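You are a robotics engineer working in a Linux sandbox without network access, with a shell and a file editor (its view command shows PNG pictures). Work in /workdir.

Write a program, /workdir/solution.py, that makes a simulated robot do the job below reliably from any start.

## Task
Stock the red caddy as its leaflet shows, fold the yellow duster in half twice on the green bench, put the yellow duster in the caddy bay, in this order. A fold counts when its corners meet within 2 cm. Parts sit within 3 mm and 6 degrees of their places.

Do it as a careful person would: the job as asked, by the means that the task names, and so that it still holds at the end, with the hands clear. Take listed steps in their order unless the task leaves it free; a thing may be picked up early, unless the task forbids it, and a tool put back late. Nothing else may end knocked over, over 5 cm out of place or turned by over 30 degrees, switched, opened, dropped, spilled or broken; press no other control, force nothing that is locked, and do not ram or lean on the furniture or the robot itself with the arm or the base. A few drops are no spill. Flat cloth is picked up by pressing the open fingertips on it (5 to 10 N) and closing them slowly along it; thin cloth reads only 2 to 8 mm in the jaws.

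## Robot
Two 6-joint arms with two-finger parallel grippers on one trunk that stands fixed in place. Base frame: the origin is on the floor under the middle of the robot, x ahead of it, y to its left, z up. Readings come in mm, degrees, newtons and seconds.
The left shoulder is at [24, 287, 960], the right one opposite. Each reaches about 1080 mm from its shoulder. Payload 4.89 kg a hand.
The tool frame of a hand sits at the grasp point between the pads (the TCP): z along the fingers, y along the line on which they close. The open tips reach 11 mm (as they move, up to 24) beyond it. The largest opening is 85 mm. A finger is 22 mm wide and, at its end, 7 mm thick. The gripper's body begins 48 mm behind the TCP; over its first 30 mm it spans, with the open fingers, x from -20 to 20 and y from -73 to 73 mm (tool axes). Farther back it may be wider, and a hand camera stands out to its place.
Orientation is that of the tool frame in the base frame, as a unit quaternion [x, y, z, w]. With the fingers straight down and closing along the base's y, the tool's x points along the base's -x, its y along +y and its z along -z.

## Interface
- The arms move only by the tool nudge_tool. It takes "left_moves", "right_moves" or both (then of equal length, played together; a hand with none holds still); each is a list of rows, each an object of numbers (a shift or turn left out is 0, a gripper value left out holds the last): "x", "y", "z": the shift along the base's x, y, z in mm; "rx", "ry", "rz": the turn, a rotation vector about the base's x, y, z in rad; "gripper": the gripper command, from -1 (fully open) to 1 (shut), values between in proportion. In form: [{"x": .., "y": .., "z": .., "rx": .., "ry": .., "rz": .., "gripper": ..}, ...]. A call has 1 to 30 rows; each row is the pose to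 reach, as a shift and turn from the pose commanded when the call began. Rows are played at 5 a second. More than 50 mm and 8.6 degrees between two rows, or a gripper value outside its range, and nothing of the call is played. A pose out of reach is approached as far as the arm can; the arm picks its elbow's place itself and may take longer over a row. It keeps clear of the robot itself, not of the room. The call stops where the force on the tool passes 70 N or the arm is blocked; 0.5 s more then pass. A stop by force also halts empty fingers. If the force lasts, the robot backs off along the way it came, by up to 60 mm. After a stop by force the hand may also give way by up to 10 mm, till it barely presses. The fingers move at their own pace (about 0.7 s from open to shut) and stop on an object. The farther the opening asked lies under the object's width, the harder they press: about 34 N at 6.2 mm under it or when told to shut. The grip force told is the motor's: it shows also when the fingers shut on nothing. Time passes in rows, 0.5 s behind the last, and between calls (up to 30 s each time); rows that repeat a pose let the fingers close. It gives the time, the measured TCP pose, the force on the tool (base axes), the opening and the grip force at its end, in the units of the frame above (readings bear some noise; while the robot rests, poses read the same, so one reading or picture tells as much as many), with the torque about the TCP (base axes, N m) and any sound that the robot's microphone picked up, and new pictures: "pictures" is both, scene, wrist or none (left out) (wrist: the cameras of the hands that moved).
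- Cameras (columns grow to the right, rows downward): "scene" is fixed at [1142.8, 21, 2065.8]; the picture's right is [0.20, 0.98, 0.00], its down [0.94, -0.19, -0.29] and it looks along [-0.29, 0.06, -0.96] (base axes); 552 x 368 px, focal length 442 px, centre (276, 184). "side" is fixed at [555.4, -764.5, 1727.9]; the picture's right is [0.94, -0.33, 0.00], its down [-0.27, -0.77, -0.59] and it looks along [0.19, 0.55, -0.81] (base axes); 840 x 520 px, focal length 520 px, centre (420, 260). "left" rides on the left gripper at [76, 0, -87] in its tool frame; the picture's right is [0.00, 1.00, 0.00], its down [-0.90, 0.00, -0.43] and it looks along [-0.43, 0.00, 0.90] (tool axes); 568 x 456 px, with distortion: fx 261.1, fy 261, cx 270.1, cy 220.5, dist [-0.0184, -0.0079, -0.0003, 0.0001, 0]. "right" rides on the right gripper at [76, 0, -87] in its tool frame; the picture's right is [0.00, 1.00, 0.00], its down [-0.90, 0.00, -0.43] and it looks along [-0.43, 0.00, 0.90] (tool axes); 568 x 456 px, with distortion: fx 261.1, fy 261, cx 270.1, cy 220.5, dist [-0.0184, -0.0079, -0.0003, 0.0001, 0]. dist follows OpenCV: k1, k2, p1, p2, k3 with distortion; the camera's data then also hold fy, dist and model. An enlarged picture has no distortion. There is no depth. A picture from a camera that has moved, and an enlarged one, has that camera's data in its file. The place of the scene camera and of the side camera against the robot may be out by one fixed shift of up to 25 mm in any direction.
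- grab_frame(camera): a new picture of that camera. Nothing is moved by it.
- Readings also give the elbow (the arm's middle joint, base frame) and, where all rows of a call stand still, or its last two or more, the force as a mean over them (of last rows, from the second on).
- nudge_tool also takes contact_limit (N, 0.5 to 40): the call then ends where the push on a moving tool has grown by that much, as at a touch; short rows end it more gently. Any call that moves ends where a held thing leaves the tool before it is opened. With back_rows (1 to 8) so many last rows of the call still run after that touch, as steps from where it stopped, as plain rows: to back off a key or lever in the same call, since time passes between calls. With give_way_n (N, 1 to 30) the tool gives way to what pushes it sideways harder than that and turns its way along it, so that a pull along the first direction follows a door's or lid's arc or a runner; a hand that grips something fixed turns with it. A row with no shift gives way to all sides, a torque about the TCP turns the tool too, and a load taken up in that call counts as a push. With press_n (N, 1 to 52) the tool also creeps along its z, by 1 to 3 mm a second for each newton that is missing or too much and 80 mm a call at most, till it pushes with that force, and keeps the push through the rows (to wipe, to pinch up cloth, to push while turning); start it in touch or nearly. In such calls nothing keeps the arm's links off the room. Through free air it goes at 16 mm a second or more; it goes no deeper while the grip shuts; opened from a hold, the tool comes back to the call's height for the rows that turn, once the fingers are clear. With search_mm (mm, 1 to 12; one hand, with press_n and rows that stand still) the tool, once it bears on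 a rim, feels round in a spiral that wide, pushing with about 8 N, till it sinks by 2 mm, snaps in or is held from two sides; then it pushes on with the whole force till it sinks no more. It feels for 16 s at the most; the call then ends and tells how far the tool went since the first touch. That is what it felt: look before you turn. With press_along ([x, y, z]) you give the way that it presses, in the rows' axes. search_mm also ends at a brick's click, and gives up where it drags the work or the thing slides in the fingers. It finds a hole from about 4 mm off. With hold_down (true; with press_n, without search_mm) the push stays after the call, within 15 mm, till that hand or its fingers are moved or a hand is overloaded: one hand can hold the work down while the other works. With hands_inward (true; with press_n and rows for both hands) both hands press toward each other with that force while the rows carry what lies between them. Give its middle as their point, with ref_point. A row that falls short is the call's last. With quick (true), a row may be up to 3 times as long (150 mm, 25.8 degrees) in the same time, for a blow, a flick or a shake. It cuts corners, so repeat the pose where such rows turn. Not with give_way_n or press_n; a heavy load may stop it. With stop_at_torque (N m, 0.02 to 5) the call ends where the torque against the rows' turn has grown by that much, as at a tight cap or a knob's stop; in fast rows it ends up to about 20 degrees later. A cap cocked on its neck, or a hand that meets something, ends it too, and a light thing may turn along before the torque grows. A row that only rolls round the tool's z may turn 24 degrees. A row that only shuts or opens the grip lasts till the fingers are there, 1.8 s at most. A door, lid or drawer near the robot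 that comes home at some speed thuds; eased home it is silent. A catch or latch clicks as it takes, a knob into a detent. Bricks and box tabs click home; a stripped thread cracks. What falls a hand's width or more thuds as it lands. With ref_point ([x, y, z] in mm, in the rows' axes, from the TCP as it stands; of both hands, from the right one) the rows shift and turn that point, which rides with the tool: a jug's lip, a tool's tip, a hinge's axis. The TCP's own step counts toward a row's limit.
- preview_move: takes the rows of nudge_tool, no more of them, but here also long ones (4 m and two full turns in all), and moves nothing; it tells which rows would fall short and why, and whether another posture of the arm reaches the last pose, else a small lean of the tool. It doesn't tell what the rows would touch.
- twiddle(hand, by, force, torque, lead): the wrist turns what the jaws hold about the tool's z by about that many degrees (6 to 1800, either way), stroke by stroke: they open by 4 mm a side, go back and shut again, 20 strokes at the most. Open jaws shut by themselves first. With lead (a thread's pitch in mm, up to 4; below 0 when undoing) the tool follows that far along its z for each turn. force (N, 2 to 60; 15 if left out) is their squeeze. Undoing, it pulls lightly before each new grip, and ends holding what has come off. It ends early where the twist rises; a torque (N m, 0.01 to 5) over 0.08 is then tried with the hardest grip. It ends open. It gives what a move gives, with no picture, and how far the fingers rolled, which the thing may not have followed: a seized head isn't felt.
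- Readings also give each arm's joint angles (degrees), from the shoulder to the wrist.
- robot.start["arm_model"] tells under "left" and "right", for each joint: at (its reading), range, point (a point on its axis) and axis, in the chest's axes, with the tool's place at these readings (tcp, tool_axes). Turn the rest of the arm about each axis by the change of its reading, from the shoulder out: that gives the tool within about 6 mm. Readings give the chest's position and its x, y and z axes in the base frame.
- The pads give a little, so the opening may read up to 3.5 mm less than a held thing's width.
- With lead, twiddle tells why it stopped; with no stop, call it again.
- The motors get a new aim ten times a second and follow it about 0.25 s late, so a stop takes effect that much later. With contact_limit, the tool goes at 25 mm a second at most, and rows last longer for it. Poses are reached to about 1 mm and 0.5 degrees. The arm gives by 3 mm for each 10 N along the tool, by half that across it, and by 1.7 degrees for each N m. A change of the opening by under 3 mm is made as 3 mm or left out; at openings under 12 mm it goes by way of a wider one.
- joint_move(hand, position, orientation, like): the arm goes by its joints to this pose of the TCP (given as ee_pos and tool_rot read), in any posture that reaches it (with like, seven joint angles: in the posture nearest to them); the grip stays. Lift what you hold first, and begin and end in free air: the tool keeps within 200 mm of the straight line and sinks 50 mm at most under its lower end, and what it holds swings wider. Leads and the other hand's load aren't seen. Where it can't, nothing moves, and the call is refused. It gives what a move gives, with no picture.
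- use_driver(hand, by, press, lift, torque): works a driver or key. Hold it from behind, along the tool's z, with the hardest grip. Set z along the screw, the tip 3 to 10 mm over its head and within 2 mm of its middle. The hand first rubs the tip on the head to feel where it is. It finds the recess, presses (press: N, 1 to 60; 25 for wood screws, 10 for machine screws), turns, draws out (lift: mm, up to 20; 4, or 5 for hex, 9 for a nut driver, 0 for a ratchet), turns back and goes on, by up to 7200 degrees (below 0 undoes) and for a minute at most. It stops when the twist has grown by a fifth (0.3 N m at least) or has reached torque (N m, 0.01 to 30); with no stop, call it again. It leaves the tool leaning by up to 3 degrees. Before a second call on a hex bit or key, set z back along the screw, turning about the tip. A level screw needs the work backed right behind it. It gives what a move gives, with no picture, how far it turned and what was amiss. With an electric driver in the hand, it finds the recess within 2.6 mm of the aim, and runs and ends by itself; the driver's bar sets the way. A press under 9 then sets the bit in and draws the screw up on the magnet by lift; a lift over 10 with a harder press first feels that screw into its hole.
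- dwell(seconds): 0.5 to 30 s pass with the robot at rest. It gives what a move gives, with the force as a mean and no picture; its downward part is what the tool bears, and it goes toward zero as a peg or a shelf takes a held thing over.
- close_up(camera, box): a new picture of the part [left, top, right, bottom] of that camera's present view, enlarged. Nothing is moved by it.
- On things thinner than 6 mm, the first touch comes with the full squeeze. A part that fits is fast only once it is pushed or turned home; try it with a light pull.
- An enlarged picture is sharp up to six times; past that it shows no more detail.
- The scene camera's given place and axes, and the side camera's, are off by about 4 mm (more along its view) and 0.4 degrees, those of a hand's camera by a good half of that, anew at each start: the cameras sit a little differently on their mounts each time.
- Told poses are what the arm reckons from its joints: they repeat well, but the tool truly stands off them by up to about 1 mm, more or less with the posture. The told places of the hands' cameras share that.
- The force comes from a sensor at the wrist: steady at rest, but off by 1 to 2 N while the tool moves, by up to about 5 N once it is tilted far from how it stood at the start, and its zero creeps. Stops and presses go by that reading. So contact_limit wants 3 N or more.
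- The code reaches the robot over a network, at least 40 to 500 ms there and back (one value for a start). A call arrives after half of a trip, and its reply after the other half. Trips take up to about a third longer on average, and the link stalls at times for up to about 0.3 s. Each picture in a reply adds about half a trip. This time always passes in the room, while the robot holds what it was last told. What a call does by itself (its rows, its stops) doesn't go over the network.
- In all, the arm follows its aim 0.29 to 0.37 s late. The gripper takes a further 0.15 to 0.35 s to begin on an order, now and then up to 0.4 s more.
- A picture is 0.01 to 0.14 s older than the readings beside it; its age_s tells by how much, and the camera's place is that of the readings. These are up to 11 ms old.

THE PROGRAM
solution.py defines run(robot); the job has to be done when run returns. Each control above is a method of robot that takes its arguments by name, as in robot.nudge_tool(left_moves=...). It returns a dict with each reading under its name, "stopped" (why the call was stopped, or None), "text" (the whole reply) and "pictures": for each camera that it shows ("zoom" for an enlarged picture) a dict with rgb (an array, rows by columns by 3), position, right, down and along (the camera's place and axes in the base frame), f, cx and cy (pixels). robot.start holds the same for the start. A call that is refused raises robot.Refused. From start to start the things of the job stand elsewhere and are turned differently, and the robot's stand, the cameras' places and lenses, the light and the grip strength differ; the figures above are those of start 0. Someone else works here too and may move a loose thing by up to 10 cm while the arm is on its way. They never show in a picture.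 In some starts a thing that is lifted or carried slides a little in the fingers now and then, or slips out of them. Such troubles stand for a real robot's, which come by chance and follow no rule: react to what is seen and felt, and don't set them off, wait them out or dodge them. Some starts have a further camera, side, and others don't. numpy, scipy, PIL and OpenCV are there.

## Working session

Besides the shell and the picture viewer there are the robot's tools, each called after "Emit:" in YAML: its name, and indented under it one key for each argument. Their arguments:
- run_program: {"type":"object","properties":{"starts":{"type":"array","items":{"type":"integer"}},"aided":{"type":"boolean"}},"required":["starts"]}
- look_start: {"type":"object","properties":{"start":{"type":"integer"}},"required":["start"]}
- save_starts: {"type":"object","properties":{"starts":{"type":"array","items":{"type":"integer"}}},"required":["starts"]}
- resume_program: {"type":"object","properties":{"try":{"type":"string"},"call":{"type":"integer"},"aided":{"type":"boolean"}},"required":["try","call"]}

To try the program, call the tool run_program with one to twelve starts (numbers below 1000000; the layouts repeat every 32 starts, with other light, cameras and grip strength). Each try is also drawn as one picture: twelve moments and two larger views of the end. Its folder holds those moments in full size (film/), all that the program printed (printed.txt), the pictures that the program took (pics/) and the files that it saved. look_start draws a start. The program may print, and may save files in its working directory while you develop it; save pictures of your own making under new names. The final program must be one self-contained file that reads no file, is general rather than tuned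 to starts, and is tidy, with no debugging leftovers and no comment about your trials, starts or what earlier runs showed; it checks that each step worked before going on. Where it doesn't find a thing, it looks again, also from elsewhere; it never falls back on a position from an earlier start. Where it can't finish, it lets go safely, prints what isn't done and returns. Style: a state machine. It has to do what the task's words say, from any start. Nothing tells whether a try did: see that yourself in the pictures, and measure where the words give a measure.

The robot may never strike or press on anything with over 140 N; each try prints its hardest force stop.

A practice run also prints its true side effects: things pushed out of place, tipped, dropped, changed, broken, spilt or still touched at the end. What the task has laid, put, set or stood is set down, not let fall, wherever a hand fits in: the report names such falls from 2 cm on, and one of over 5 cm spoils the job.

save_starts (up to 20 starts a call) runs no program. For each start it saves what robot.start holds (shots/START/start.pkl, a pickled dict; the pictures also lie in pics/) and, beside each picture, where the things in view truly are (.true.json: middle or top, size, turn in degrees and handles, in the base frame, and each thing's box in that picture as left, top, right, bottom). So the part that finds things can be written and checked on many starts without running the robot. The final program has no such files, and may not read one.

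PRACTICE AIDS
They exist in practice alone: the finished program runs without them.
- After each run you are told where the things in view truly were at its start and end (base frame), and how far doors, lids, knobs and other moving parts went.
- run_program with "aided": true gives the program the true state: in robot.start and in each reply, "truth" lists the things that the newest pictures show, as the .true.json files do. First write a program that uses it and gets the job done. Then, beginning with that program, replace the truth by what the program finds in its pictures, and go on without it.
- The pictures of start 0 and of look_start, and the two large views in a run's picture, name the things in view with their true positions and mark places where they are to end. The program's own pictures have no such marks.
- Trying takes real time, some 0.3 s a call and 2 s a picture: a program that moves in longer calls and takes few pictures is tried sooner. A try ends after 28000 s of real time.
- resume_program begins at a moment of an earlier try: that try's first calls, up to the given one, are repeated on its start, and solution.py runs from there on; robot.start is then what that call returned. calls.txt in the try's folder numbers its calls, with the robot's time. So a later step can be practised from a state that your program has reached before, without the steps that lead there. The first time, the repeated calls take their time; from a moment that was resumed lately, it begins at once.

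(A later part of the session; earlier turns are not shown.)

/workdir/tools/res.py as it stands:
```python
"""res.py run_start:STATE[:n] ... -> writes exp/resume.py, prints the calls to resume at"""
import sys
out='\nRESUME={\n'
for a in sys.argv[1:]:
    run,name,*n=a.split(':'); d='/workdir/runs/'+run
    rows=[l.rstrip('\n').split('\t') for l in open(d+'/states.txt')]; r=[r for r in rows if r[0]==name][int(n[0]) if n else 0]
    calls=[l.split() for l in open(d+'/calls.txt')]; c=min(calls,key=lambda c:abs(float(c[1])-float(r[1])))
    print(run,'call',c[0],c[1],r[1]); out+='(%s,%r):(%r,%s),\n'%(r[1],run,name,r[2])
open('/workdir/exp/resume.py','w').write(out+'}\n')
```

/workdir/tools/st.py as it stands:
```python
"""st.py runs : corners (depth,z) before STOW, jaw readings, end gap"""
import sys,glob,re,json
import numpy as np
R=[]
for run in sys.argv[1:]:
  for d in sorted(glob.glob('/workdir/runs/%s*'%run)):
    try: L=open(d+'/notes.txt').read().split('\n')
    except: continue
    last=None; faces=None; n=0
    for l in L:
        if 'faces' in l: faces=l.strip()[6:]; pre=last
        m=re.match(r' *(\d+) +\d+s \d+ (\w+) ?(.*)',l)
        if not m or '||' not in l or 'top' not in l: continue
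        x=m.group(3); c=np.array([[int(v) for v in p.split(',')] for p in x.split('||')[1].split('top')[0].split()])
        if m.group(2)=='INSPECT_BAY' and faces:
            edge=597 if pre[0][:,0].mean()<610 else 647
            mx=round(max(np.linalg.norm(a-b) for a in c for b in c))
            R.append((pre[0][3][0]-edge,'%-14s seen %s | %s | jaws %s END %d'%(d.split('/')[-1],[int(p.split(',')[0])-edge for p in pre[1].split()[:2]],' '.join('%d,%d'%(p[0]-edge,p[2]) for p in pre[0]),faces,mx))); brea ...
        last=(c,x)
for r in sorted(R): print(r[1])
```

```bash
cd /workdir && python3 tools/st.py 047 050 055 && cat exp/dbg.py && cat runs/055_start98/notes.txt | tail -30
```

```text
055_start97    seen [-15, -17] | -19,-7 -15,3 -18,5 -17,-8 | jaws [4.4, 4.8] END 16
050_start79    seen [-13, -14] | -17,-6 -15,6 -15,8 -16,-8 | jaws [14.4, 6.8] END 9
047_start65    seen [-17, -19] | -16,-6 -19,5 -20,7 -15,-8 | jaws [5.8, 5.0] END 13
047_start76    seen [-12, -17] | -15,-6 -14,7 -14,9 -15,-8 | jaws [14.0, 5.2] END 12
050_start77    seen [-14, -18] | -16,-7 -17,6 -19,8 -15,-8 | jaws [13.3, 5.9] END 10
050_start81    seen [-11, -16] | -17,-5 -13,4 -16,8 -15,-6 | jaws [4.4, 4.8] END 9
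050_start84    seen [-13, -16] | -16,-7 -14,5 -16,7 -15,-7 | jaws [13.2, 5.6] END 160
055_start105   seen [-12, -15] | -18,-4 -13,6 -15,9 -15,-3 | jaws [5.9, 4.4] END 15
047_start64    seen [-13, -17] | -17,-2 -14,7 -15,9 -14,-2 | jaws [4.8, 6.0] END 8
047_start70    seen [-15, -18] | -14,-6 -17,6 -17,8 -14,-9 | jaws [5.5, 5.5] END 8
047_start72    seen [-13, -15] | -14,-1 -17,7 -16,8 -14,-3 | jaws [5.6, 5.9] END 12
050_start78    seen [-12, -14] | -16,-6 -13,6 -14,8 -14,-7 | jaws [4.3, 5.3] END 5
050_start80    seen [-12, -14] | -15,-4 -15,8 -15,10 -14,-5 | jaws [4.5, 7.3] END 7
050_start82    seen [-14, -16] | -15,-4 -17,7 -16,9 -14,-5 | jaws [4.5, 5.3] END 7
050_start85    seen [-10, -13] | -14,-1 -11,7 -10,9 -14,-3 | jaws [6.0, 6.0] END 11
050_start69    seen [-16, -17] | -14,0 -16,7 -16,9 -13,-2 | jaws [4.3, 6.5] END 10
055_start101   seen [-16, -14] | -15,-1 -16,6 -19,8 -13,-2 | jaws [4.8, 6.4] END 7
055_start102   seen [-13, -16] | -15,-2 -14,7 -14,9 -13,-4 | jaws [4.3, 6.8] END 8
055_start104   seen [-12, -14] | -15,-2 -11,7 -13,8 -13,-3 | jaws [4.8, 6.7] END 11
055_start96    seen [-11, -12] | -14,0 -14,7 -13,9 -13,-2 | jaws [5.8, 6.8] END 7
055_start99    seen [-12, -15] | -13,1 -13,6 -16,8 -13,-1 | jaws [4.1, 5.2] END 9
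047_start74    seen [-18, -15] | -13,1 -18,6 -17,8 -12,0 | jaws [5.6, 6.8] END 12
047_start75    seen [-14, -16] | -13,1 -15,7 -15,9 -12,-1 | jaws [5.6, 7.2] END 10
055_start98    seen [-11, -16] | -15,1 -11,7 -12,9 -12,-1 | jaws [3.9, 4.7] END 18
047_start71    seen [-11, -10] | -15,1 -12,7 -14,10 -11,0 | jaws [6.0, 5.2] END 11
055_start103   seen [-11, -14] | -15,1 -12,7 -12,9 -11,0 | jaws [4.4, 5.3] END 8
047_start67    seen [-13, -15] | -13,3 -14,8 -15,11 -10,0 | jaws [4.0, 5.5] END 9
055_start100   seen [-11, -16] | -12,2 -12,6 -15,8 -9,1 | jaws [4.0, 4.4] END 7
047_start45    seen [-11, -13] | -9,2 -13,7 -13,8 -6,1 | jaws [5.6, 5.2] END 10


# ---- debugging wrapper
import json as _json, time as _time
np.set_printoptions(precision=1, suppress=True, linewidth=200)
_T={}; _LOG=[]; _S={'state':'start','trail':[]}; QUIET=globals().get('QUIET',1)
_pic=Rig.picture
def _picture(self,camera):
    p=_pic(self,camera)
    for t in self.reading.get('truth') or []: _T[t['name']]=t
    _LOG.append(dict(tag=camera+' '+_S['state'],truth=self.reading.get('truth'),clock=self.reading['clock'],mounts={s:_S['place'].mounts[s].tolist() for s in SIDES},pose={s:[self.pose(s).pos.tolist(),self.pose(s).rot.tolist(),self.opening(s)] for s in SIDES}))
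    _json.dump(_LOG,open('log.json','w')); return p
Rig.picture=_picture
def _note(*a):
    open('notes.txt','a').write(' '.join(str(x) for x in a)+'\n')
_play=Rig.play
def _playw(self,steps,**k):
    st=_play(self,steps,**k)
    if (st and not (_S['state']=='LOWER' and 'as was asked' in st) and not (_S['state']=='ALIGN' and 'left the tool' in st)) or 'search_mm' in k: _note('    stop',self.reading['clock'],list(k),st and st[11:90])
    for s in steps:
        if not st and 'press_n' not in k and np.linalg.norm(self.pose(s).pos-steps[s][-1][0].pos)>8: _note('  !! short',s,self.pose(s).pos,steps[s][-1][0].pos,len(steps[s]),self.reading["text"][-420:].replace('\n',' / '))
    return st
Rig.play=_playw
def _cloth():
    t=_T.get('yellow duster')
    if not t: return ''
    c=np.array(t['own_corners']); D=lambda i,j: round(float(np.linalg.norm(c[i]-c[j])))
    return ' '.join('%d,%d,%d'%(p[0],p[1],p[2]-740) for p in c)+' top %d | %d %d | %d %d %d %d'%(t['top_z']-740,D(0,3),D(1,2),D(0,1),D(2,3),D(0,2),D(1,3))
_fc=find_corner
def find_corner(view,guess,direction,radius):
    r=_fc(view,guess,direction,radius); t=_T.get('yellow duster')
    if t:
        c=np.array(t['own_corners']); _note('    corner',r if r is None else r[:2],'guess',guess[:2],'err',None if r is None else (r-c[np.argmin(np.linalg.norm(c-r,axis=1))])[:2],_cloth(),[_S['place'].rig.opening(s) for s in SIDES])
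    return r
def _ser(o):
    if isinstance(o,np.ndarray): return 'np.array(%r)'%o.round(5).tolist()
    if isinstance(o,Bottle): return 'BOTTLES[%d]'%[b.name for b in BOTTLES].index(o.name)
    if isinstance(o,tuple) and hasattr(o,'_fields'): return '%s(%s)'%(type(o).__name__,','.join(map(_ser,o)))
    if isinstance(o,Caddy): return 'Caddy(*%r)'%o.place.tolist()
    if isinstance(o,Bench): return 'Bench(%r,%r)'%(o.corner.tolist(),float(o.heading))
    if isinstance(o,Sheet): return 'Sheet(%s)'%_ser(o.outline.round(1))
    if isinstance(o,dict): return ('Counter({%s})' if isinstance(o,Counter) else '{%s}')%','.join(_ser(k)+':'+_ser(v) for k,v in o.items())
    if isinstance(o,set): return 'set([%s])'%','.join(map(_ser,o))
    if isinstance(o,(list,tuple)): return '[%s]'%','.join(map(_ser,o))
    return repr(o.item() if isinstance(o,np.generic) else o)
_ls=label_sense
def label_sense(b,st,v):
    r=_ls(b,st,v); _note('    label',b.name,round(r,2)); return r
_steps=steps_of
def steps_of(stocking,folding):
    place=stocking.place; rig=place.rig; _S['place']=place
    for t in rig.reading.get('truth') or []: _T[t['name']]=t
    _LOG.append(dict(tag='start',truth=rig.reading.get('truth') or []))
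    S=_steps(stocking,folding)
    def wrap(st,f):
        def g():
            open('states.txt','a').write('%s\t%s\t%s\n'%(st.name,rig.reading['clock'],_ser([{k:v for k,v in vars(o).items() if k not in ('rig','place')} for o in (place,stocking,folding)])))
            c0=place.caddy; _S['state']=st.name; t0=_time.time(); n=None
            try:
                n=f(); return n
            except Exception as e:
                _note('  !!',type(e).__name__,e); raise
            finally:
                b=stocking.bottle; x=''
                if place.caddy is not c0 and st.value>2: _note('  !! caddy now',place.caddy.place)
                if st.value<=14 and b and st not in (State.CHOOSE_BOTTLE,State.INSPECT_RACK):
                    x=b.name[:5]; p=stocking.plan
                    if b in place.stands and b.name in _T: x+=' err %s tilt %s axis %s'%(middle_of(b,place.stands[b])-_T[b.name]['centre'],_T[b.name].get('tilt'),place.stands[b].axis.round(2).tolist())
                    if p and st==State.HOVER: x+=' %s %s score %.1f'%(p.side,tuple(p.grasp),p.score)
                    if st==State.STOW: x+=''
                    if p and st in (State.GRASP,State.CARRY,State.LOWER,State.LET_GO): x+=' w %.1f off %s F %s'%(rig.opening(p.side),rig.pose(p.side).pos-p.place.pos,rig.reading[p.side+'_force'])
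                if st==State.SURVEY and place.bench: x='caddy %s bench %s %.1f mounts %s %s '%(place.caddy.place,place.bench.corner[:2],place.bench.heading,place.mounts['right'],place.mounts['left'])+' '.join('%s %.1f'%(b.name[:3],span(s.foot,_T[b.name]['centre']) if b.name in _T else -1) for b,s in place.stands.items())
                if st in (State.SEARCH_DUSTER,State.MEASURE_DUSTER,State.INSPECT_BAY) and folding.sheet:
                    s=folding.sheet; x='%s hd %.1f %.0f x %.0f fill %.2f || %s'%(' '.join('%.0f,%.0f'%tuple(p[:2]) for p in s.corners),s.heading,s.length,s.width,s.area/s.length/s.width,_cloth())
                if st!=State.CHOOSE_BOTTLE: _note('%4.0f %3.0fs %d %s'%(rig.reading['clock'],_time.time()-t0,len(_LOG),st.name),x)
        return g
    S={k:v._replace(action=wrap(k,v.action)) for k,v in S.items()}
    if rig.reading['clock']>0.5:
        key=min(RESUME,key=lambda k:abs(k[0]-rig.reading['clock'])); name,vals=RESUME[key]; _note('resumed',key,name,rig.reading['clock'])
        for o,v in zip((place,stocking,folding),vals): vars(o).update(v)
        first=S[State.FIND_CADDY]; S[State.FIND_CADDY]=first._replace(action=lambda:(S.__setitem__(State.FIND_CADDY,first),State[name])[1])
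    if 'hook' in globals(): hook(S,stocking,folding,place)
    return S
_tf=Folding.take_by_faces
def _take(self):
    r=_tf(self); _note('    faces',[self.rig.opening(s) for s in SIDES]); return r
Folding.take_by_faces=_take
 356  17s 32 CARRY graph err [0.1 0.9 0. ] tilt 0 axis [0.0, 0.0, 1.0] w 28.9 off [ 0.  -0.1 54.6] F [0.3, -0.4, -0.5]
 360   4s 32 LOWER graph err [0.1 0.9 0. ] tilt 0 axis [0.0, 0.0, 1.0] w 28.9 off [ 0.3 -0.6  0.6] F [0.1, -0.6, 0.9]
 363   4s 33 RELEASE graph err [-0.9  0.5 -0.2] tilt 0 axis [0.0, 0.0, 1.0]
 374   8s 34 INSPECT_RACK 
 386   8s 37 SEARCH_DUSTER 689,327 722,73 1014,87 978,378 hd 6.8 292 x 274 fill 1.02 || 687,328,1 719,71,1 1013,84,1 978,378,1 top 30 | 295 294 | 259 296 407 402
    corner [687.8 328.1] guess [689.  326.6] err [0.8 0.1] 687,328,1 719,71,1 1013,84,1 978,378,1 top 30 | 295 294 | 259 296 407 402 [42.4, 42.4]
    corner [720.5  72.4] guess [721.8  72.7] err [1.5 1.4] 687,328,1 719,71,1 1013,84,1 978,378,1 top 30 | 295 294 | 259 296 407 402 [42.4, 42.4]
 406  28s 39 PINCH_CORNERS 
    corner [961.8 231.7] guess [961.5 241.5] err [-0.2 -0.3] 977,91,123 685,59,120 667,201,2 962,232,1 top 136 | 187 186 | 294 297 350 348 [2.3, 2.3]
    corner [668.9 201. ] guess [667.1 210.5] err [1.9 0. ] 977,91,123 685,59,120 667,201,2 962,232,1 top 136 | 187 186 | 294 297 350 348 [2.3, 2.3]
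    corner [962.4 232.3] guess [961.8 231.7] err [0.4 0.3] 968,181,53 676,150,53 667,201,2 962,232,1 top 68 | 73 73 | 294 297 306 302 [2.3, 2.3]
    corner [668.6 201.5] guess [668.9 201. ] err [1.6 0.5] 968,181,53 676,150,53 667,201,2 962,232,1 top 68 | 73 73 | 294 297 306 302 [2.3, 2.3]
 431  61s 43 FOLD_SIDEWAYS 
 440   7s 44 MEASURE_DUSTER 670,201 680,59 981,91 961,232 hd 6.1 298 x 142 fill 1.04 || 964,226,5 672,195,8 667,202,2 962,232,1 top 19 | 7 10 | 294 297 298 292
 452  14s 44 ALIGN 
 455   3s 45 MEASURE_DUSTER 635,210 630,67 936,71 930,212 hd 0.5 300 x 142 fill 1.03 || 931,206,4 638,204,7 634,211,2 930,212,1 top 18 | 7 9 | 293 296 297 292
 455   0s 45 ALIGN 
    faces [2.3, 2.3]
    corner [821.3 213.6] guess [825.1 212.2] err [ 2.3 -2.4] 820,214,4 638,212,157 637,210,160 819,216,1 top 164 | 4 4 | 238 242 241 239 [2.3, 2.3]
    corner [819.9 216.2] guess [821.3 213.6] err [-0.1  0.2] 820,214,3 762,214,76 762,212,79 820,216,1 top 80 | 3 4 | 93 97 96 95 [2.3, 2.3]
 487  62s 47 FOLD_AWAY 
 494   5s 48 MEASURE_DUSTER 680,216 684,66 834,70 828,217 hd 1.5 149 x 149 fill 1.05 || 821,219,3 826,216,6 822,215,9 820,216,1 top 18 | 4 5 | 7 8 7 8
 507  26s 48 ALIGN 
 511   5s 49 MEASURE_DUSTER 642,213 632,67 784,59 788,210 hd -2.5 149 x 149 fill 1.06 || 637,208,2 641,213,7 640,209,9 640,207,1 top 17 | 3 5 | 8 8 8 9
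 522  12s 49 ALIGN 
 526   3s 50 MEASURE_DUSTER 636,212 631,65 782,61 783,212 hd -0.9 149 x 149 fill 1.06 || 632,206,1 636,211,7 635,207,9 635,206,-1 top 17 | 4 5 | 9 10 9 9
 526   0s 50 ALIGN 
    faces [3.9, 4.7]
 564  98s 50 STOW 
 572   5s 51 INSPECT_BAY 636,212 631,65 782,61 783,212 hd -0.9 149 x 149 fill 1.06 || 806,-128,8 806,-125,23 806,-129,24 803,-131,6 top 25 | 5 4 | 15 18 16 18
```

```bash
cd /workdir && ls runs/055_start98 runs/055_start98/pics | tail -30; cat tools/mont.py; cat exp/fl.py; python3 tools/res.py 055_start98:STOW 055_start97:STOW 055_start105:STOW
```

```text
181_left.json
181_left.png
183_left.json
183_left.png
184_right.json
184_right.png
193_left.json
193_left.png
194_right.json
194_right.png
196_left.json
196_left.png
197_right.json
197_right.png
204_left.json
204_left.png
212_left.json
212_left.png
219_left.json
219_left.png
222_left.json
222_left.png
229_left.json
229_left.png
237_left.json
237_left.png
244_left.json
244_left.png
260_left.json
260_left.png
import cv2, numpy as np, sys
def mont(ims,cols):
    h=max(i.shape[0] for i in ims); w=max(i.shape[1] for i in ims)
    rows=(len(ims)+cols-1)//cols
    o=np.zeros((rows*h,cols*w,3),np.uint8)
    for k,i in enumerate(ims):
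        o[k//cols*h:k//cols*h+i.shape[0],k%cols*w:k%cols*w+i.shape[1]]=i
    return o
if __name__=='__main__':
    out,cols,scale=sys.argv[1],int(sys.argv[2]),float(sys.argv[3])
    ims=[]
    for f in sys.argv[4:]:
        i=cv2.imread(f); i=cv2.resize(i,None,fx=scale,fy=scale,interpolation=cv2.INTER_AREA if scale<1 else cv2.INTER_CUBIC)
        cv2.putText(i,f.split('/')[-1][:-4],(4,14),0,0.45,(0,0,255),1); ims.append(i)
    cv2.imwrite(out,mont(ims,cols))

_rp=Rig.play
def _rpl(self,steps,**k):
    r=_rp(self,steps,**k)
    if len(steps)==2 and _S['state'] in ('STOW',) and self.pose('left').pos[2]<815 and self.pose('left').pos[0]>_S['place'].bench.corner[0]+60:
        self.picture('left'); _note('    f',self.pose('left').pos,[self.opening(s) for s in SIDES],r,_cloth())
    return r
Rig.play=_rpl
055_start98 call 206 525.5 525.5
055_start97 call 258 664.2 664.2
055_start105 call 172 423.9 423.9
```

```bash
cd /workdir && python3 tools/mont.py /tmp/m.png 3 1.0 runs/055_start98/pics/260_left.png $(ls runs/055_start97/pics/*_left.png | tail -1) $(ls runs/055_start105/pics/*_left.png | tail -1); ls runs/055_start98 runs/055_start98/film; cat src/10_base.py
```

```text
runs/055_start98:
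calls.txt
film
film.png
log.json
notes.txt
pics
printed.txt
solution.py
states.txt

runs/055_start98/film:
00_0s.png
01_23s.png
02_57s.png
03_78s.png
04_109s.png
05_142s.png
06_212s.png
07_273s.png
08_340s.png
09_381s.png
10_479s.png
11_578s.png
"""Stock the red caddy, fold the yellow duster in half twice and lay it in the caddy's bay.

Lengths are in mm, angles in degrees, places in the robot's base frame.
"""
from collections import Counter, namedtuple
from enum import Enum, auto
from itertools import product

import cv2
import numpy as np
from scipy import ndimage
from scipy.optimize import least_squares
from scipy.spatial import KDTree
from scipy.spatial.transform import Rotation
from scipy.stats import siegelslopes

SIDES = ("left", "right")
UP = np.array([0.0, 0.0, 1.0])
DOWN = [0.0, 0.0, -1.0]
BENCH_Z = 740.0

# The caddy in its own axes: from the bay's middle on the bench, toward the rack, leftward, up.
BAY_HALF = (107.3, 146.0)
CADDY_NEAR, CADDY_FAR, CADDY_HALF_WIDTH = -111.1, 175.7, 150.3
FLOOR_HEIGHT, RIM_HEIGHT, HOLE_RIM_HEIGHT = 3.8, 25.2, 24.0
HOLE_ROW = 141.2

# profile: (radius, height) from the foot up; bands: (from, to, colour) along the height;
# grips: heights at which the pads may take it; hole: its place along the rack and its radius.
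Bottle = namedtuple("Bottle", "name profile bands grips hole hole_radius")
BOTTLES = (  # in the order of the leaflet's steps
    Bottle("oil dropper", ((17, 0), (17, 60), (9.3, 70), (9.3, 82), (5, 82), (1.8, 102)),
           ((0, 70, "orange"), (70, 102, "red")), (48, 52), 124.0, 17.9),
    Bottle("thread locker", ((9.5, 0), (9.5, 48), (7, 48), (7, 56), (3, 70)),
           ((0, 48, "blue"), (48, 70, "white")), (45,), 80.0, 10.4),
    Bottle("grease pot", ((23, 0), (23, 37), (24, 37), (24, 54), (23, 55)),
           ((0, 55, "green"),), (46,), 30.0, 23.9),
    Bottle("sealant stick", ((12, 0), (12, 74), (11, 75)),
           ((0, 75, "yellow"),), (58, 64), -22.0, 12.9),
    Bottle("leak tester", ((20, 0), (20, 66), (13, 76), (13, 94)),
           ((0, 76, "white"), (76, 94, "blue")), (52, 57), -72.0, 20.9),
    Bottle("graphite puffer", ((14.5, 0), (14.5, 74.5), (13, 76)),
           ((0, 76, "black"),), (58, 65), -125.0, 15.4),
)

# Where shape and colour do not tell a bottle's top from its foot, a band on its label does:
# the heights that it runs between, and whether it is lighter (1) or darker (-1) than the rest.
LABEL_BANDS = {"grease pot": (12, 23, 1), "sealant stick": (40, 49, -1), "graphite puffer": (46, 56, 1)}

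Pose = namedtuple("Pose", "pos rot")
Stand = namedtuple("Stand", "foot axis")


class Setback(Exception):
    """A step did not work; the state machine decides how to go on."""


# ---------------------------------------------------------------- geometry

def unit(v):
    v = np.asarray(v, float)
    return v / np.linalg.norm(v, axis=-1, keepdims=True)


def span(a, b):
    """The distance between two points as seen from above."""
    return float(np.hypot(a[0] - b[0], a[1] - b[1]))


def level(v):
    return unit([v[0], v[1], 0.0])


def toward(heading):
    return np.array([np.cos(np.radians(heading)), np.sin(np.radians(heading)), 0.0])


def heading_of(v):
    return float(np.degrees(np.arctan2(v[1], v[0])))


def left_of(v):
    return np.cross(UP, v)


def above(point, height):
    """The point at this height over the bench."""
    return np.array([point[0], point[1], BENCH_Z + height])


def turn(axis, angle):
    return Rotation.from_rotvec(unit(axis) * np.radians(angle)).as_matrix()


def rotation_between(a, b):
    return Rotation.from_matrix(b @ a.T).as_rotvec()


def blend(a, b, share):
    rot = Rotation.from_rotvec(share * rotation_between(a.rot, b.rot)).as_matrix() @ a.rot
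    return Pose(a.pos + share * (b.pos - a.pos), rot)


def shifted(pose, by):
    return Pose(pose.pos + by, pose.rot)


def tool_axes(ahead, tilt, up=UP):
    """Fingers pointing against `up`, leaned toward `ahead`; the camera is on the side ahead."""
    sin, cos = np.sin(np.radians(tilt)), np.cos(np.radians(tilt))
    x, z = ahead * cos + up * sin, ahead * sin - up * cos
    return np.column_stack([x, np.cross(z, x), z])


def across(axis):
    """Two unit vectors square to the axis and to each other."""
    first = unit(np.cross(axis, [0.0, 1.0, 0.0] if abs(axis[2]) > 0.7 else UP))
    return first, np.cross(axis, first)


def ring_around(axis, count):
    """Evenly spread unit vectors square to the axis."""
    first, second = across(axis)
    angles = np.linspace(0, 2 * np.pi, count, endpoint=False)
    return np.outer(np.cos(angles), first) + np.outer(np.sin(angles), second)


def bottle_radius(bottle):
    return max(radius for radius, _ in bottle.profile)


def bottle_height(bottle):
    return bottle.profile[-1][1]


def radius_at(bottle, height):
    radii, heights = np.transpose(bottle.profile)
    return np.interp(height, heights, radii, left=-1.0, right=-1.0)


def upright(stand):
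    return stand.axis[2] > 0.99


def middle_of(bottle, stand):
    return stand.foot + bottle_height(bottle) / 2 * stand.axis


class Bench:
    """The bench: its front right corner and the heading from its front edge inward."""

    def __init__(self, corner, heading):
        self.corner, self.heading = above(corner, 0.0), heading
        self.inward, self.left = toward(heading), toward(heading + 90)

    def depth(self, points):
        return (points - self.corner) @ self.inward

    def inset(self, points):
        """How far these places lie inside the front edge and the right end."""
        return np.minimum(self.depth(points), (points - self.corner) @ self.left)

    def at_depth(self, point, depth):
        """The place level with this point that lies so far in from the edge."""
        return above(point + (depth - self.depth(point)) * self.inward, 0.0)


class Caddy:
    """Where the caddy stands."""

    def __init__(self, x, y, heading):
        self.place = np.array([x, y, heading], float)
        self.origin = above((x, y), 0.0)
        self.ahead = toward(heading)
        self.axes = np.array([self.ahead, left_of(self.ahead), UP])

    def to_base(self, local):
        return self.origin + np.asarray(local, float) @ self.axes

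    def to_local(self, points):
        return (np.asarray(points, float) - self.origin) @ self.axes.T

    def seat(self, bottle):
        """Where this bottle's foot belongs."""
        return self.to_base([HOLE_ROW, bottle.hole, FLOOR_HEIGHT])

    def covers(self, points, margin=0.0):
        u, v, _ = np.moveaxis(self.to_local(points), -1, 0)
        return ((u > CADDY_NEAR - margin) & (u < CADDY_FAR + margin)
                & (np.abs(v) < CADDY_HALF_WIDTH + margin))

    def ground(self, points):
        """The height of what a thing would rest on at these places."""
        on_rack = self.to_local(points)[..., 0] > BAY_HALF[0]
        return BENCH_Z + self.covers(points) * np.where(on_rack, RIM_HEIGHT, FLOOR_HEIGHT)

    def buries(self, points):
        """Which of these points lie inside the bench or the rack."""
        in_hole = np.any([np.linalg.norm((points - self.seat(bottle))[:, :2], axis=1) < bottle.hole_radius
                          for bottle in BOTTLES], axis=0)
        return points[:, 2] < np.where(in_hole, BENCH_Z, self.ground(points)) - 3
```

View /tmp/m.png

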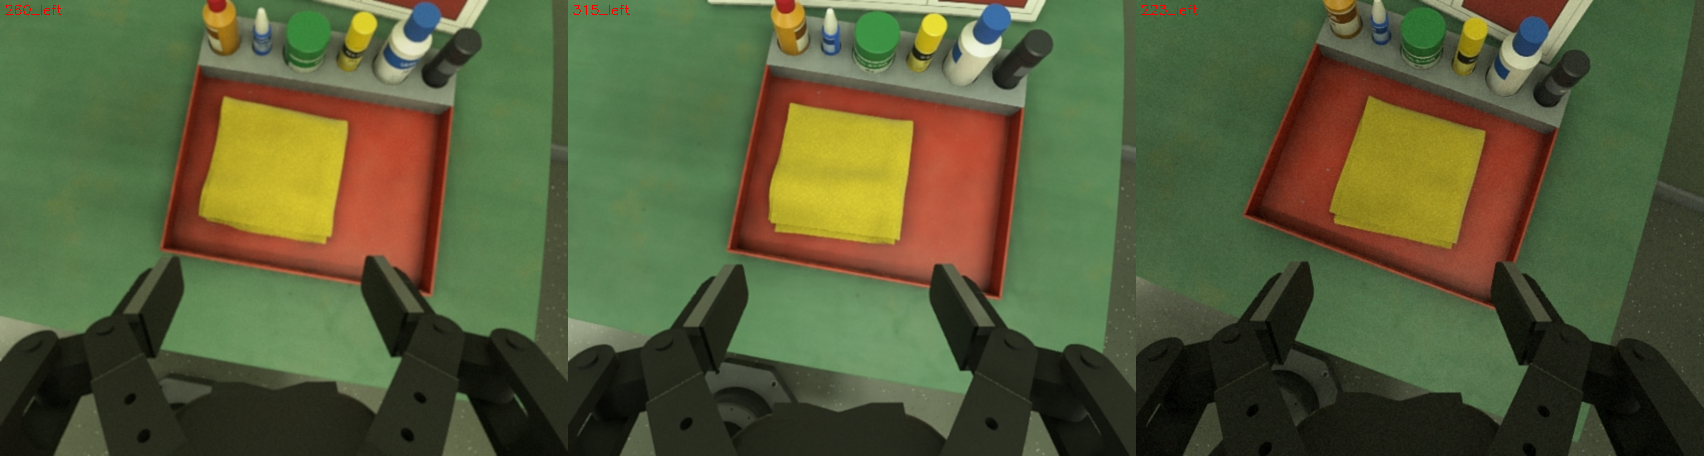

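```bash
cd /workdir && ./mk exp/resume.py exp/fl.py exp/dbg.py && cat src/20_arm.py src/50_cloth.py
```

```text
# ---------------------------------------------------------------- the arms' shape and reach

SHOULDER = {"left": np.array([60.0, 420.0, 960.0]), "right": np.array([60.0, -420.0, 960.0])}
WRIST_OFFSET = {"left": -134.0, "right": 134.0}
UPPER_ARM, FOREARM, WRIST_LINK, TOOL_LENGTH = 425.0, 392.0, 100.0, 242.0
LONGEST_STRETCH, WIDEST_ROLL, WIDEST_OPENING = 811.0, 170.0, 85.0
CAMERA_ON_TOOL = np.array([76.0, 0.0, -87.0])
CAMERA_SIGHT = np.array([-0.267, 0.0, 0.964])  # the middle of what the fingers leave in view

Posture = namedtuple("Posture", "stretch roll sway links")


def tip_reach(opening):
    """How far the fingertips stand beyond the TCP."""
    return 24.0 - 13.0 * (max(opening - 5.0, 0.0) / 80.0) ** 2.4


def wrist_axes(side, pos, fingers):
    """The wrist's middle, the arm's outward and sideways axes, and the wrist link's axis."""
    wrist = pos - TOOL_LENGTH * fingers
    out = wrist - SHOULDER[side]
    skew = np.arcsin(np.clip(WRIST_OFFSET[side] / np.hypot(out[0], out[1]), -1.0, 1.0))
    radial = toward(heading_of(out) - np.degrees(skew))
    sideways = left_of(radial)
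    return wrist, radial, sideways, unit(np.cross(fingers, sideways))


def posture(side, pose):
    """How far the arm is stretched, its last joint rolled and its tool swayed, and its links."""
    fingers = pose.rot[:, 2]
    wrist, radial, sideways, link = wrist_axes(side, pose.pos, fingers)
    knee = wrist - WRIST_LINK * link
    out, rise = (knee - SHOULDER[side]) @ radial, knee[2] - SHOULDER[side][2]
    stretch = np.hypot(out, rise)
    bend = (UPPER_ARM ** 2 + stretch ** 2 - FOREARM ** 2) / (2 * UPPER_ARM * stretch)
    slope = np.arctan2(rise, out) + np.arccos(np.clip(bend, -1.0, 1.0))
    elbow = SHOULDER[side] + UPPER_ARM * (radial * np.cos(slope) + UP * np.sin(slope))
    offset = WRIST_OFFSET[side] * sideways
    links = ((elbow, knee - offset), (knee - 1.25 * offset, knee),
             (knee - 25 * link, wrist), (wrist - 25 * fingers, wrist + 95 * fingers))
    roll = np.degrees(np.arctan2(link @ pose.rot[:, 1], -link @ pose.rot[:, 0]))
    return Posture(stretch, roll, np.degrees(np.arcsin(fingers @ sideways)), links)


def reachable(side, pose):
    arm = posture(side, pose)
    return 250 < arm.stretch < LONGEST_STRETCH and abs(arm.roll) < WIDEST_ROLL and abs(arm.sway) < 60


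def drawn_in(side, pose):
    """The pose, drawn toward the shoulder as far as the arm's length asks."""
    for _ in range(40):
        if posture(side, pose).stretch < LONGEST_STRETCH:
            break
        pose = shifted(pose, 4 * level(SHOULDER[side] - pose.pos))
    return pose


def rolled(side, pos, fingers, roll):
    """The pose with these fingers and this angle of the last joint."""
    x = turn(fingers, roll) @ -wrist_axes(side, pos, fingers)[3]
    return Pose(pos, np.column_stack([x, np.cross(fingers, x), fingers]))


def tips_at(tip, rot, opening=0.0):
    return Pose(tip - tip_reach(opening) * rot[:, 2], rot)


def leaned(side, tip, rot, axis=None):
    """The fingertips at this place, the hand leaned about the axis as far as the arm's reach asks."""
    outward = left_of(level(tip - SHOULDER[side]))
    axis = outward if axis is None else axis * np.sign(axis @ outward)
    for lean in range(0, 46, 2):
        pose = tips_at(tip, turn(axis, -lean) @ rot)
        if posture(side, pose).stretch < 800:
            break
    return pose


def hand_boxes(opening):
    """The gripper as boxes in tool axes: their lower and their upper corners."""
    gap, tip = opening / 2, tip_reach(opening)
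    finger = [(11, gap, gap + 7, tip - 38, tip),
              (11, gap + 7, gap + 12.5, tip - 38, tip - 6),
              (18, gap - 2, gap + 18, tip - 50, tip - 37),
              (18, gap - 2, gap + 33, tip - 62, tip - 43),
              (20, 10, (gap + 33 + 62 + 0.16 * opening) / 2, tip - 80, tip - 60),
              (20, 10, 62 + 0.16 * opening, -96, tip - 78)]
    boxes = [((-x, y0, z0), (x, y1, z1)) for x, y0, y1, z0, z1 in finger]
    boxes += [((-x, -y1, z0), (x, -y0, z1)) for x, y0, y1, z0, z1 in finger]
    boxes += [((-20, -32, -104), (20, 32, -48)), ((-38, -38, -160), (38, 38, -103)),
              ((-56, -18, -122), (-28, 18, -84)), ((37, -18, -128), (100, 18, -84))]
    return np.array(boxes, float).transpose(1, 0, 2)


def box_corners(boxes):
    picks = np.array([[i, j, k] for i in (0, 1) for j in (0, 1) for k in (0, 1)], bool)
    return np.where(picks, boxes[1][:, None], boxes[0][:, None])


def hand_gap(pose, opening, points):
    """The least distance from the gripper to the points."""
    local = (points - pose.pos) @ pose.rot
    local = local[np.linalg.norm(local - [20, 0, -65], axis=1) < 150]
    if not len(local):
        return 50.0
    low, high = hand_boxes(opening)
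    outside = np.maximum(low - local[:, None], local[:, None] - high).clip(min=0)
    return float(np.sqrt((outside ** 2).sum(axis=2).min()))


def lowest_point(pose, opening):
    return float(pose.pos[2] + (box_corners(hand_boxes(opening)) @ pose.rot[2]).min())


def link_gap(side, pose, points, radius=48.0):
    """The least distance from the forearm and the wrist to the points."""
    gap = np.inf
    for a, b in posture(side, pose).links:
        share = np.clip((points - a) @ (b - a) / ((b - a) @ (b - a)), 0, 1)
        gap = min(gap, np.linalg.norm(points - a - share[:, None] * (b - a), axis=1).min())
    return float(gap - radius)


def bottle_points(bottle, stand, step=5.0, count=20):
    """Points all over a bottle's skin."""
    top = bottle_height(bottle)
    heights = np.linspace(0, top, int(top / step) + 1)
    radii = np.append(radius_at(bottle, heights), [bottle.profile[-1][0] / 2, 0.0])
    heights = np.append(heights, [top, top])
    ring = ring_around(stand.axis, count)
    return (stand.foot + heights[:, None, None] * stand.axis + radii[:, None, None] * ring).reshape(-1, 3)


def grid(us, vs, heights):
    return np.stack(np.meshgrid(us, vs, heights), axis=-1).reshape(-1, 3)


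def caddy_points(caddy):
    """Points on the caddy's walls and rack, and on a slope behind it for the leaflet."""
    lengthwise = np.arange(CADDY_NEAR, CADDY_FAR, 6.0)
    crosswise = np.linspace(-CADDY_HALF_WIDTH, CADDY_HALF_WIDTH, 51)
    wall = [RIM_HEIGHT / 2, RIM_HEIGHT]
    leaflet = grid([CADDY_FAR + 15], np.arange(-330, 331, 20.0), np.arange(0, 270, 20.0))
    leaflet[:, 0] += 0.55 * leaflet[:, 2]
    return caddy.to_base(np.vstack([
        grid(lengthwise, [-CADDY_HALF_WIDTH, -BAY_HALF[1], BAY_HALF[1], CADDY_HALF_WIDTH], wall),
        grid([CADDY_NEAR, -BAY_HALF[0], BAY_HALF[0]], crosswise, wall),
        grid(np.linspace(BAY_HALF[0], CADDY_FAR, 10), crosswise, [RIM_HEIGHT]), leaflet]))


# ---------------------------------------------------------------- moving

class Rig:
    """The robot's controls, in absolute poses."""

    def __init__(self, robot):
        self.robot = robot
        self.reading = robot.start

    def pose(self, side):
        return Pose(np.array(self.reading[side + "_ee_pos"], float),
                    Rotation.from_quat(self.reading[side + "_tool_rot"]).as_matrix())

    def opening(self, side):
        return self.reading[side + "_grip_width"]

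    def squeezes(self, side):
        return self.reading[side + "_grip_force"] > 8

    def picture(self, camera):
        reply = self.robot.grab_frame(camera=camera)
        self.reading = {**self.reading, **reply}
        return reply["pictures"][camera]

    def play(self, steps, **options):
        """Play rows of (pose, opening) for each side; gives the reason of a stop, or None."""
        base = {side: self.pose(side) for side in steps}
        for first in range(0, len(next(iter(steps.values()))), 30):
            moves = {}
            for side, rows in steps.items():
                part = rows[first:first + 30]
                moves[side + "_moves"] = [self.row(base[side], *row) for row in part]
                base[side] = part[-1][0]
            self.reading = self.robot.nudge_tool(**moves, **options)
            if self.reading["stopped"]:
                return self.reading["stopped"]
        return None

    @staticmethod
    def row(base, pose, opening):
        change = np.concatenate([pose.pos - base.pos, rotation_between(base.rot, pose.rot)])
        row = dict(zip(("x", "y", "z", "rx", "ry", "rz"), (round(float(c), 5) for c in change)))
        if opening is not None:
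            row["gripper"] = float(np.clip(1 - 2 * opening / WIDEST_OPENING, -1, 1))
        return row

    def move(self, paths, pace=45.0, opening=None, rest=0, **options):
        """Take the hands together through their lists of poses, `pace` mm a row at most."""
        steps = {side: [] for side in paths}
        here = {side: self.pose(side) for side in paths}
        for goals in zip(*paths.values()):
            goals = dict(zip(paths, goals))
            count = max(1, int(np.ceil(max(
                max(np.linalg.norm(goals[side].pos - here[side].pos) / pace,
                    np.degrees(np.linalg.norm(rotation_between(here[side].rot, goals[side].rot))) / 8.0)
                for side in paths))))
            for side in paths:
                steps[side] += [(blend(here[side], goals[side], (k + 1) / count), opening)
                                for k in range(count)]
            here = goals
        return self.play({side: rows + rows[-1:] * rest for side, rows in steps.items()}, **options)

    def reach(self, paths, **options):
        """A move that has to arrive."""
        stop = self.move(paths, **options)
        if stop:
            raise Setback(stop)
        for side, path in paths.items():
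            if np.linalg.norm(self.pose(side).pos - path[-1].pos) > 8:
                raise Setback(f"the {side} hand fell short")

    def settle(self, side, goal, within=0.35):
        """Take out what is left between the hand and its goal."""
        for _ in range(3):
            if np.linalg.norm(self.pose(side).pos - goal.pos) < within:
                return
            self.reach({side: [goal]}, pace=10.0, rest=1)

    def grip(self, sides, openings, **options):
        """Take the jaws through these openings with the hands at rest."""
        return self.play({side: [(self.pose(side), opening) for opening in openings] for side in sides},
                         **options)

    def travel(self, goals, floor, opening=None):
        """Take empty hands to their goals: up over the floor, across, then down."""
        paths = {}
        legs = 1
        for side, goal in goals.items():
            legs = max(legs, int(abs(posture(side, goal).roll - posture(side, self.pose(side)).roll) / 38) + 1,
                       int(span(goal.pos, self.pose(side).pos) / 220) + 1)
        for side, goal in goals.items():
            start = self.pose(side)
            rolls = posture(side, start).roll, posture(side, goal).roll
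            path = []
            for share in np.linspace(0, 1, legs + 1):
                pos = start.pos + share * (goal.pos - start.pos)
                fingers = unit(start.rot[:, 2] + share * (goal.rot[:, 2] - start.rot[:, 2]))
                pos[2] = max(pos[2], floor + 26)
                path.append(drawn_in(side, rolled(side, pos, fingers, rolls[0] + share * (rolls[1] - rolls[0]))))
            paths[side] = path + [goal]
        self.reach(paths, opening=opening)




# ---------------------------------------------------------------- seeing and holding the duster

DUSTER_SIZE, FOLDED_SIZE = 296.0, 146.0
CLOTH_HEIGHT = 3.0

# A hem held by both hands: its middle on the bench, the heading square to it, the fingertips'
# height, and their lean (below zero they point along the heading).
Hem = namedtuple("Hem", "middle heading height lean")


def yellow_outline(views, centre, radius, step, height=CLOTH_HEIGHT):
    """The outline of the largest yellow patch around a place, and which of its points are in view."""
    offsets = np.arange(-radius, radius + 0.1, step)
    points = grid(centre[0] + offsets, centre[1] + offsets, [BENCH_Z + height]).reshape(len(offsets), -1, 3)
    patch = cv2.morphologyEx(np.uint8(mean_colour(views, "yellow", points) > 0.4), cv2.MORPH_OPEN, np.ones((2, 2)))
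    outlines = cv2.findContours(patch, cv2.RETR_EXTERNAL, cv2.CHAIN_APPROX_NONE)[0]
    if not outlines:
        return np.zeros((0, 3)), np.zeros(0, bool)
    columns, rows = max(outlines, key=cv2.contourArea)[:, 0].T
    shown = ndimage.minimum_filter(sum(view.shows(points) for view in views), 7, mode="constant") > 0.9
    return points[rows, columns], shown[rows, columns]


def outermost(outline_points, direction):
    reach = outline_points @ direction
    return above(outline_points[reach > reach.max() - 1.0].mean(axis=0), 0.0)


def find_corner(view, guess, direction, radius):
    """The duster's corner near the guess that points in this direction, or None."""
    points, shown = yellow_outline([view], guess, radius, 1.0)
    if len(points) < 100 or not shown[(points @ direction).argmax()]:
        return None
    return outermost(points, direction)


class Sheet:
    """The duster as seen from above: its corners, its sides and how often it looks folded."""

    def __init__(self, outline_points):
        self.outline = outline_points
        flat = np.float32(outline_points[:, :2])
        ahead = toward((cv2.minAreaRect(flat)[2] + 45) % 90 - 45)
        left = left_of(ahead)
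        self.corners = np.array([outermost(outline_points, unit(a * ahead + b * left))
                                 for a, b in ((-1, 1), (-1, -1), (1, -1), (1, 1))])
        self.near_left, self.near_right, self.far_right, self.far_left = self.corners
        self.middle = self.corners.mean(axis=0)
        lengthwise = (self.far_left + self.far_right - self.near_left - self.near_right) / 2
        crosswise = (self.far_left + self.near_left - self.far_right - self.near_right) / 2
        self.length, self.width = np.linalg.norm(lengthwise), np.linalg.norm(crosswise)
        self.heading = heading_of(lengthwise - left_of(crosswise))
        self.area = cv2.contourArea(flat)

    def folds(self):
        """0, 1 or 2 by its size; None if it lies in no such shape."""
        sides = (self.length, self.width)
        whole = sum(abs(side - DUSTER_SIZE) < 35 for side in sides)
        halved = sum(abs(side - FOLDED_SIZE) < 25 for side in sides)
        return halved if whole + halved == 2 and abs(self.area / (self.length * self.width) - 1) < 0.2 else None


def holding(hem, width):
    """Both hands on the ends of a hem, their cameras outward; close together, the wrists lean apart."""
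    left = left_of(toward(hem.heading))
    return {side: leaned(side, above(hem.middle + sign * width / 2 * left, hem.height),
                         turn(left, hem.lean) @ tool_axes(sign * left, -9.0 if width < 200 else 0.0))
            for side, sign in zip(SIDES, (1, -1))}


def hem_paths(hems, width, steps=1):
    """The two hands' paths through these places of a hem."""
    places = hems[:1] + [Hem(*(a + (b - a) * (k + 1) / steps for a, b in zip(first, second)))
                         for first, second in zip(hems, hems[1:]) for k in range(steps)]
    return {side: [holding(hem, width)[side] for hem in places] for side in SIDES}
```

Emit:
resume_program:
  try: "055_start98"
  call: 206
  aided: true

```text
start 98: the program ran to its end; ended at 578 s after 18 calls; force stops 0; side effects: none; picture: runs/056_start98/film.png
truly, at the start (base frame, mm): oil dropper middle [720.0, -308.0, 791.0], turned -61.0 degrees; thread locker middle [712.0, -116.0, 775.0], turned -91.0 degrees; grease pot middle [700.0, -196.0, 767.0], turned 133.0 degrees; sealant stick middle [733.0, -505.0, 777.0], turned 154.0 degrees; leak tester middle [870.0, -1.0, 787.0], turned -119.0 degrees; graphite puffer middle [718.0, -51.0, 778.0], turned 112.0 degrees; yellow duster middle [850.0, 214.0, 742.0], its own corners [[687.0, 328.0, 741.0], [719.0, 71.0, 741.0], [1013.0, 84.0, 741.0], [978.0, 378.0, 741.0]], 94% lying open; green bench top [996.0, 60.0, 740.0], turned -90.0 degrees; caddy bay top [873.0, -240.0, 744.0], turned -90.0 degrees; red caddy middle [906.0, -240.0, 753.0], turned -90.0 degrees
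truly, at the end (base frame, mm): oil dropper middle [1014.0, -116.0, 795.0], turned 147.0 degrees; thread locker middle [1014.0, -161.0, 779.0], turned -76.0 degrees; grease pot middle [1013.0, -210.0, 771.0], turned -7.0 degrees; sealant stick middle [1014.0, -262.0, 781.0], turned -81.0 degrees; leak tester middle [1014.0, -312.0, 791.0], turned -46.0 degrees; graphite puffer middle [1015.0, -365.0, 782.0], turned -15.0 degrees; yellow duster middle [872.0, -198.0, 750.0], its own corners [[806.0, -126.0, 746.0], [810.0, -123.0, 750.0], [810.0, -127.0, 752.0], [807.0, -129.0, 745.0]], 27% lying open; green bench top [996.0, 60.0, 740.0], turned -90.0 degrees; caddy bay top [872.0, -240.0, 744.0], turned -90.0 degrees
The job is done.
```

```bash
cd /workdir && cat runs/056_start98/notes.txt; ls runs/056_start98/pics/*.png; python3 tools/mont.py /tmp/m.png 3 1.0 $(ls runs/056_start98/pics/*_left.png)
```

```text
resumed (525.5, '055_start98') STOW 525.5
    faces [3.9, 6.0]
    f [ 812.7 -134.5  782.5] [3.9, 5.2] None 818,-128,35 821,-123,33 820,-127,35 820,-128,31 top 37 | 4 5 | 6 4 2 5
    f [ 812.6 -134.5  782.2] [20.0, 20.3] None 811,-129,32 815,-124,33 815,-128,34 814,-129,27 top 34 | 6 4 | 6 7 5 8
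    f [ 801.5 -134.2  800.2] [20.0, 20.3] None 806,-126,6 810,-123,10 810,-127,12 807,-129,5 top 25 | 3 4 | 6 8 7 8
 563  79s 4 STOW 
 572   4s 5 INSPECT_BAY 636,212 631,65 782,61 783,212 hd -0.9 149 x 149 fill 1.06 || 806,-126,6 810,-123,10 810,-127,12 807,-129,5 top 25 | 3 4 | 6 8 7 8
runs/056_start98/pics/254_left.png
runs/056_start98/pics/256_left.png
runs/056_start98/pics/259_left.png
runs/056_start98/pics/263_left.png
```

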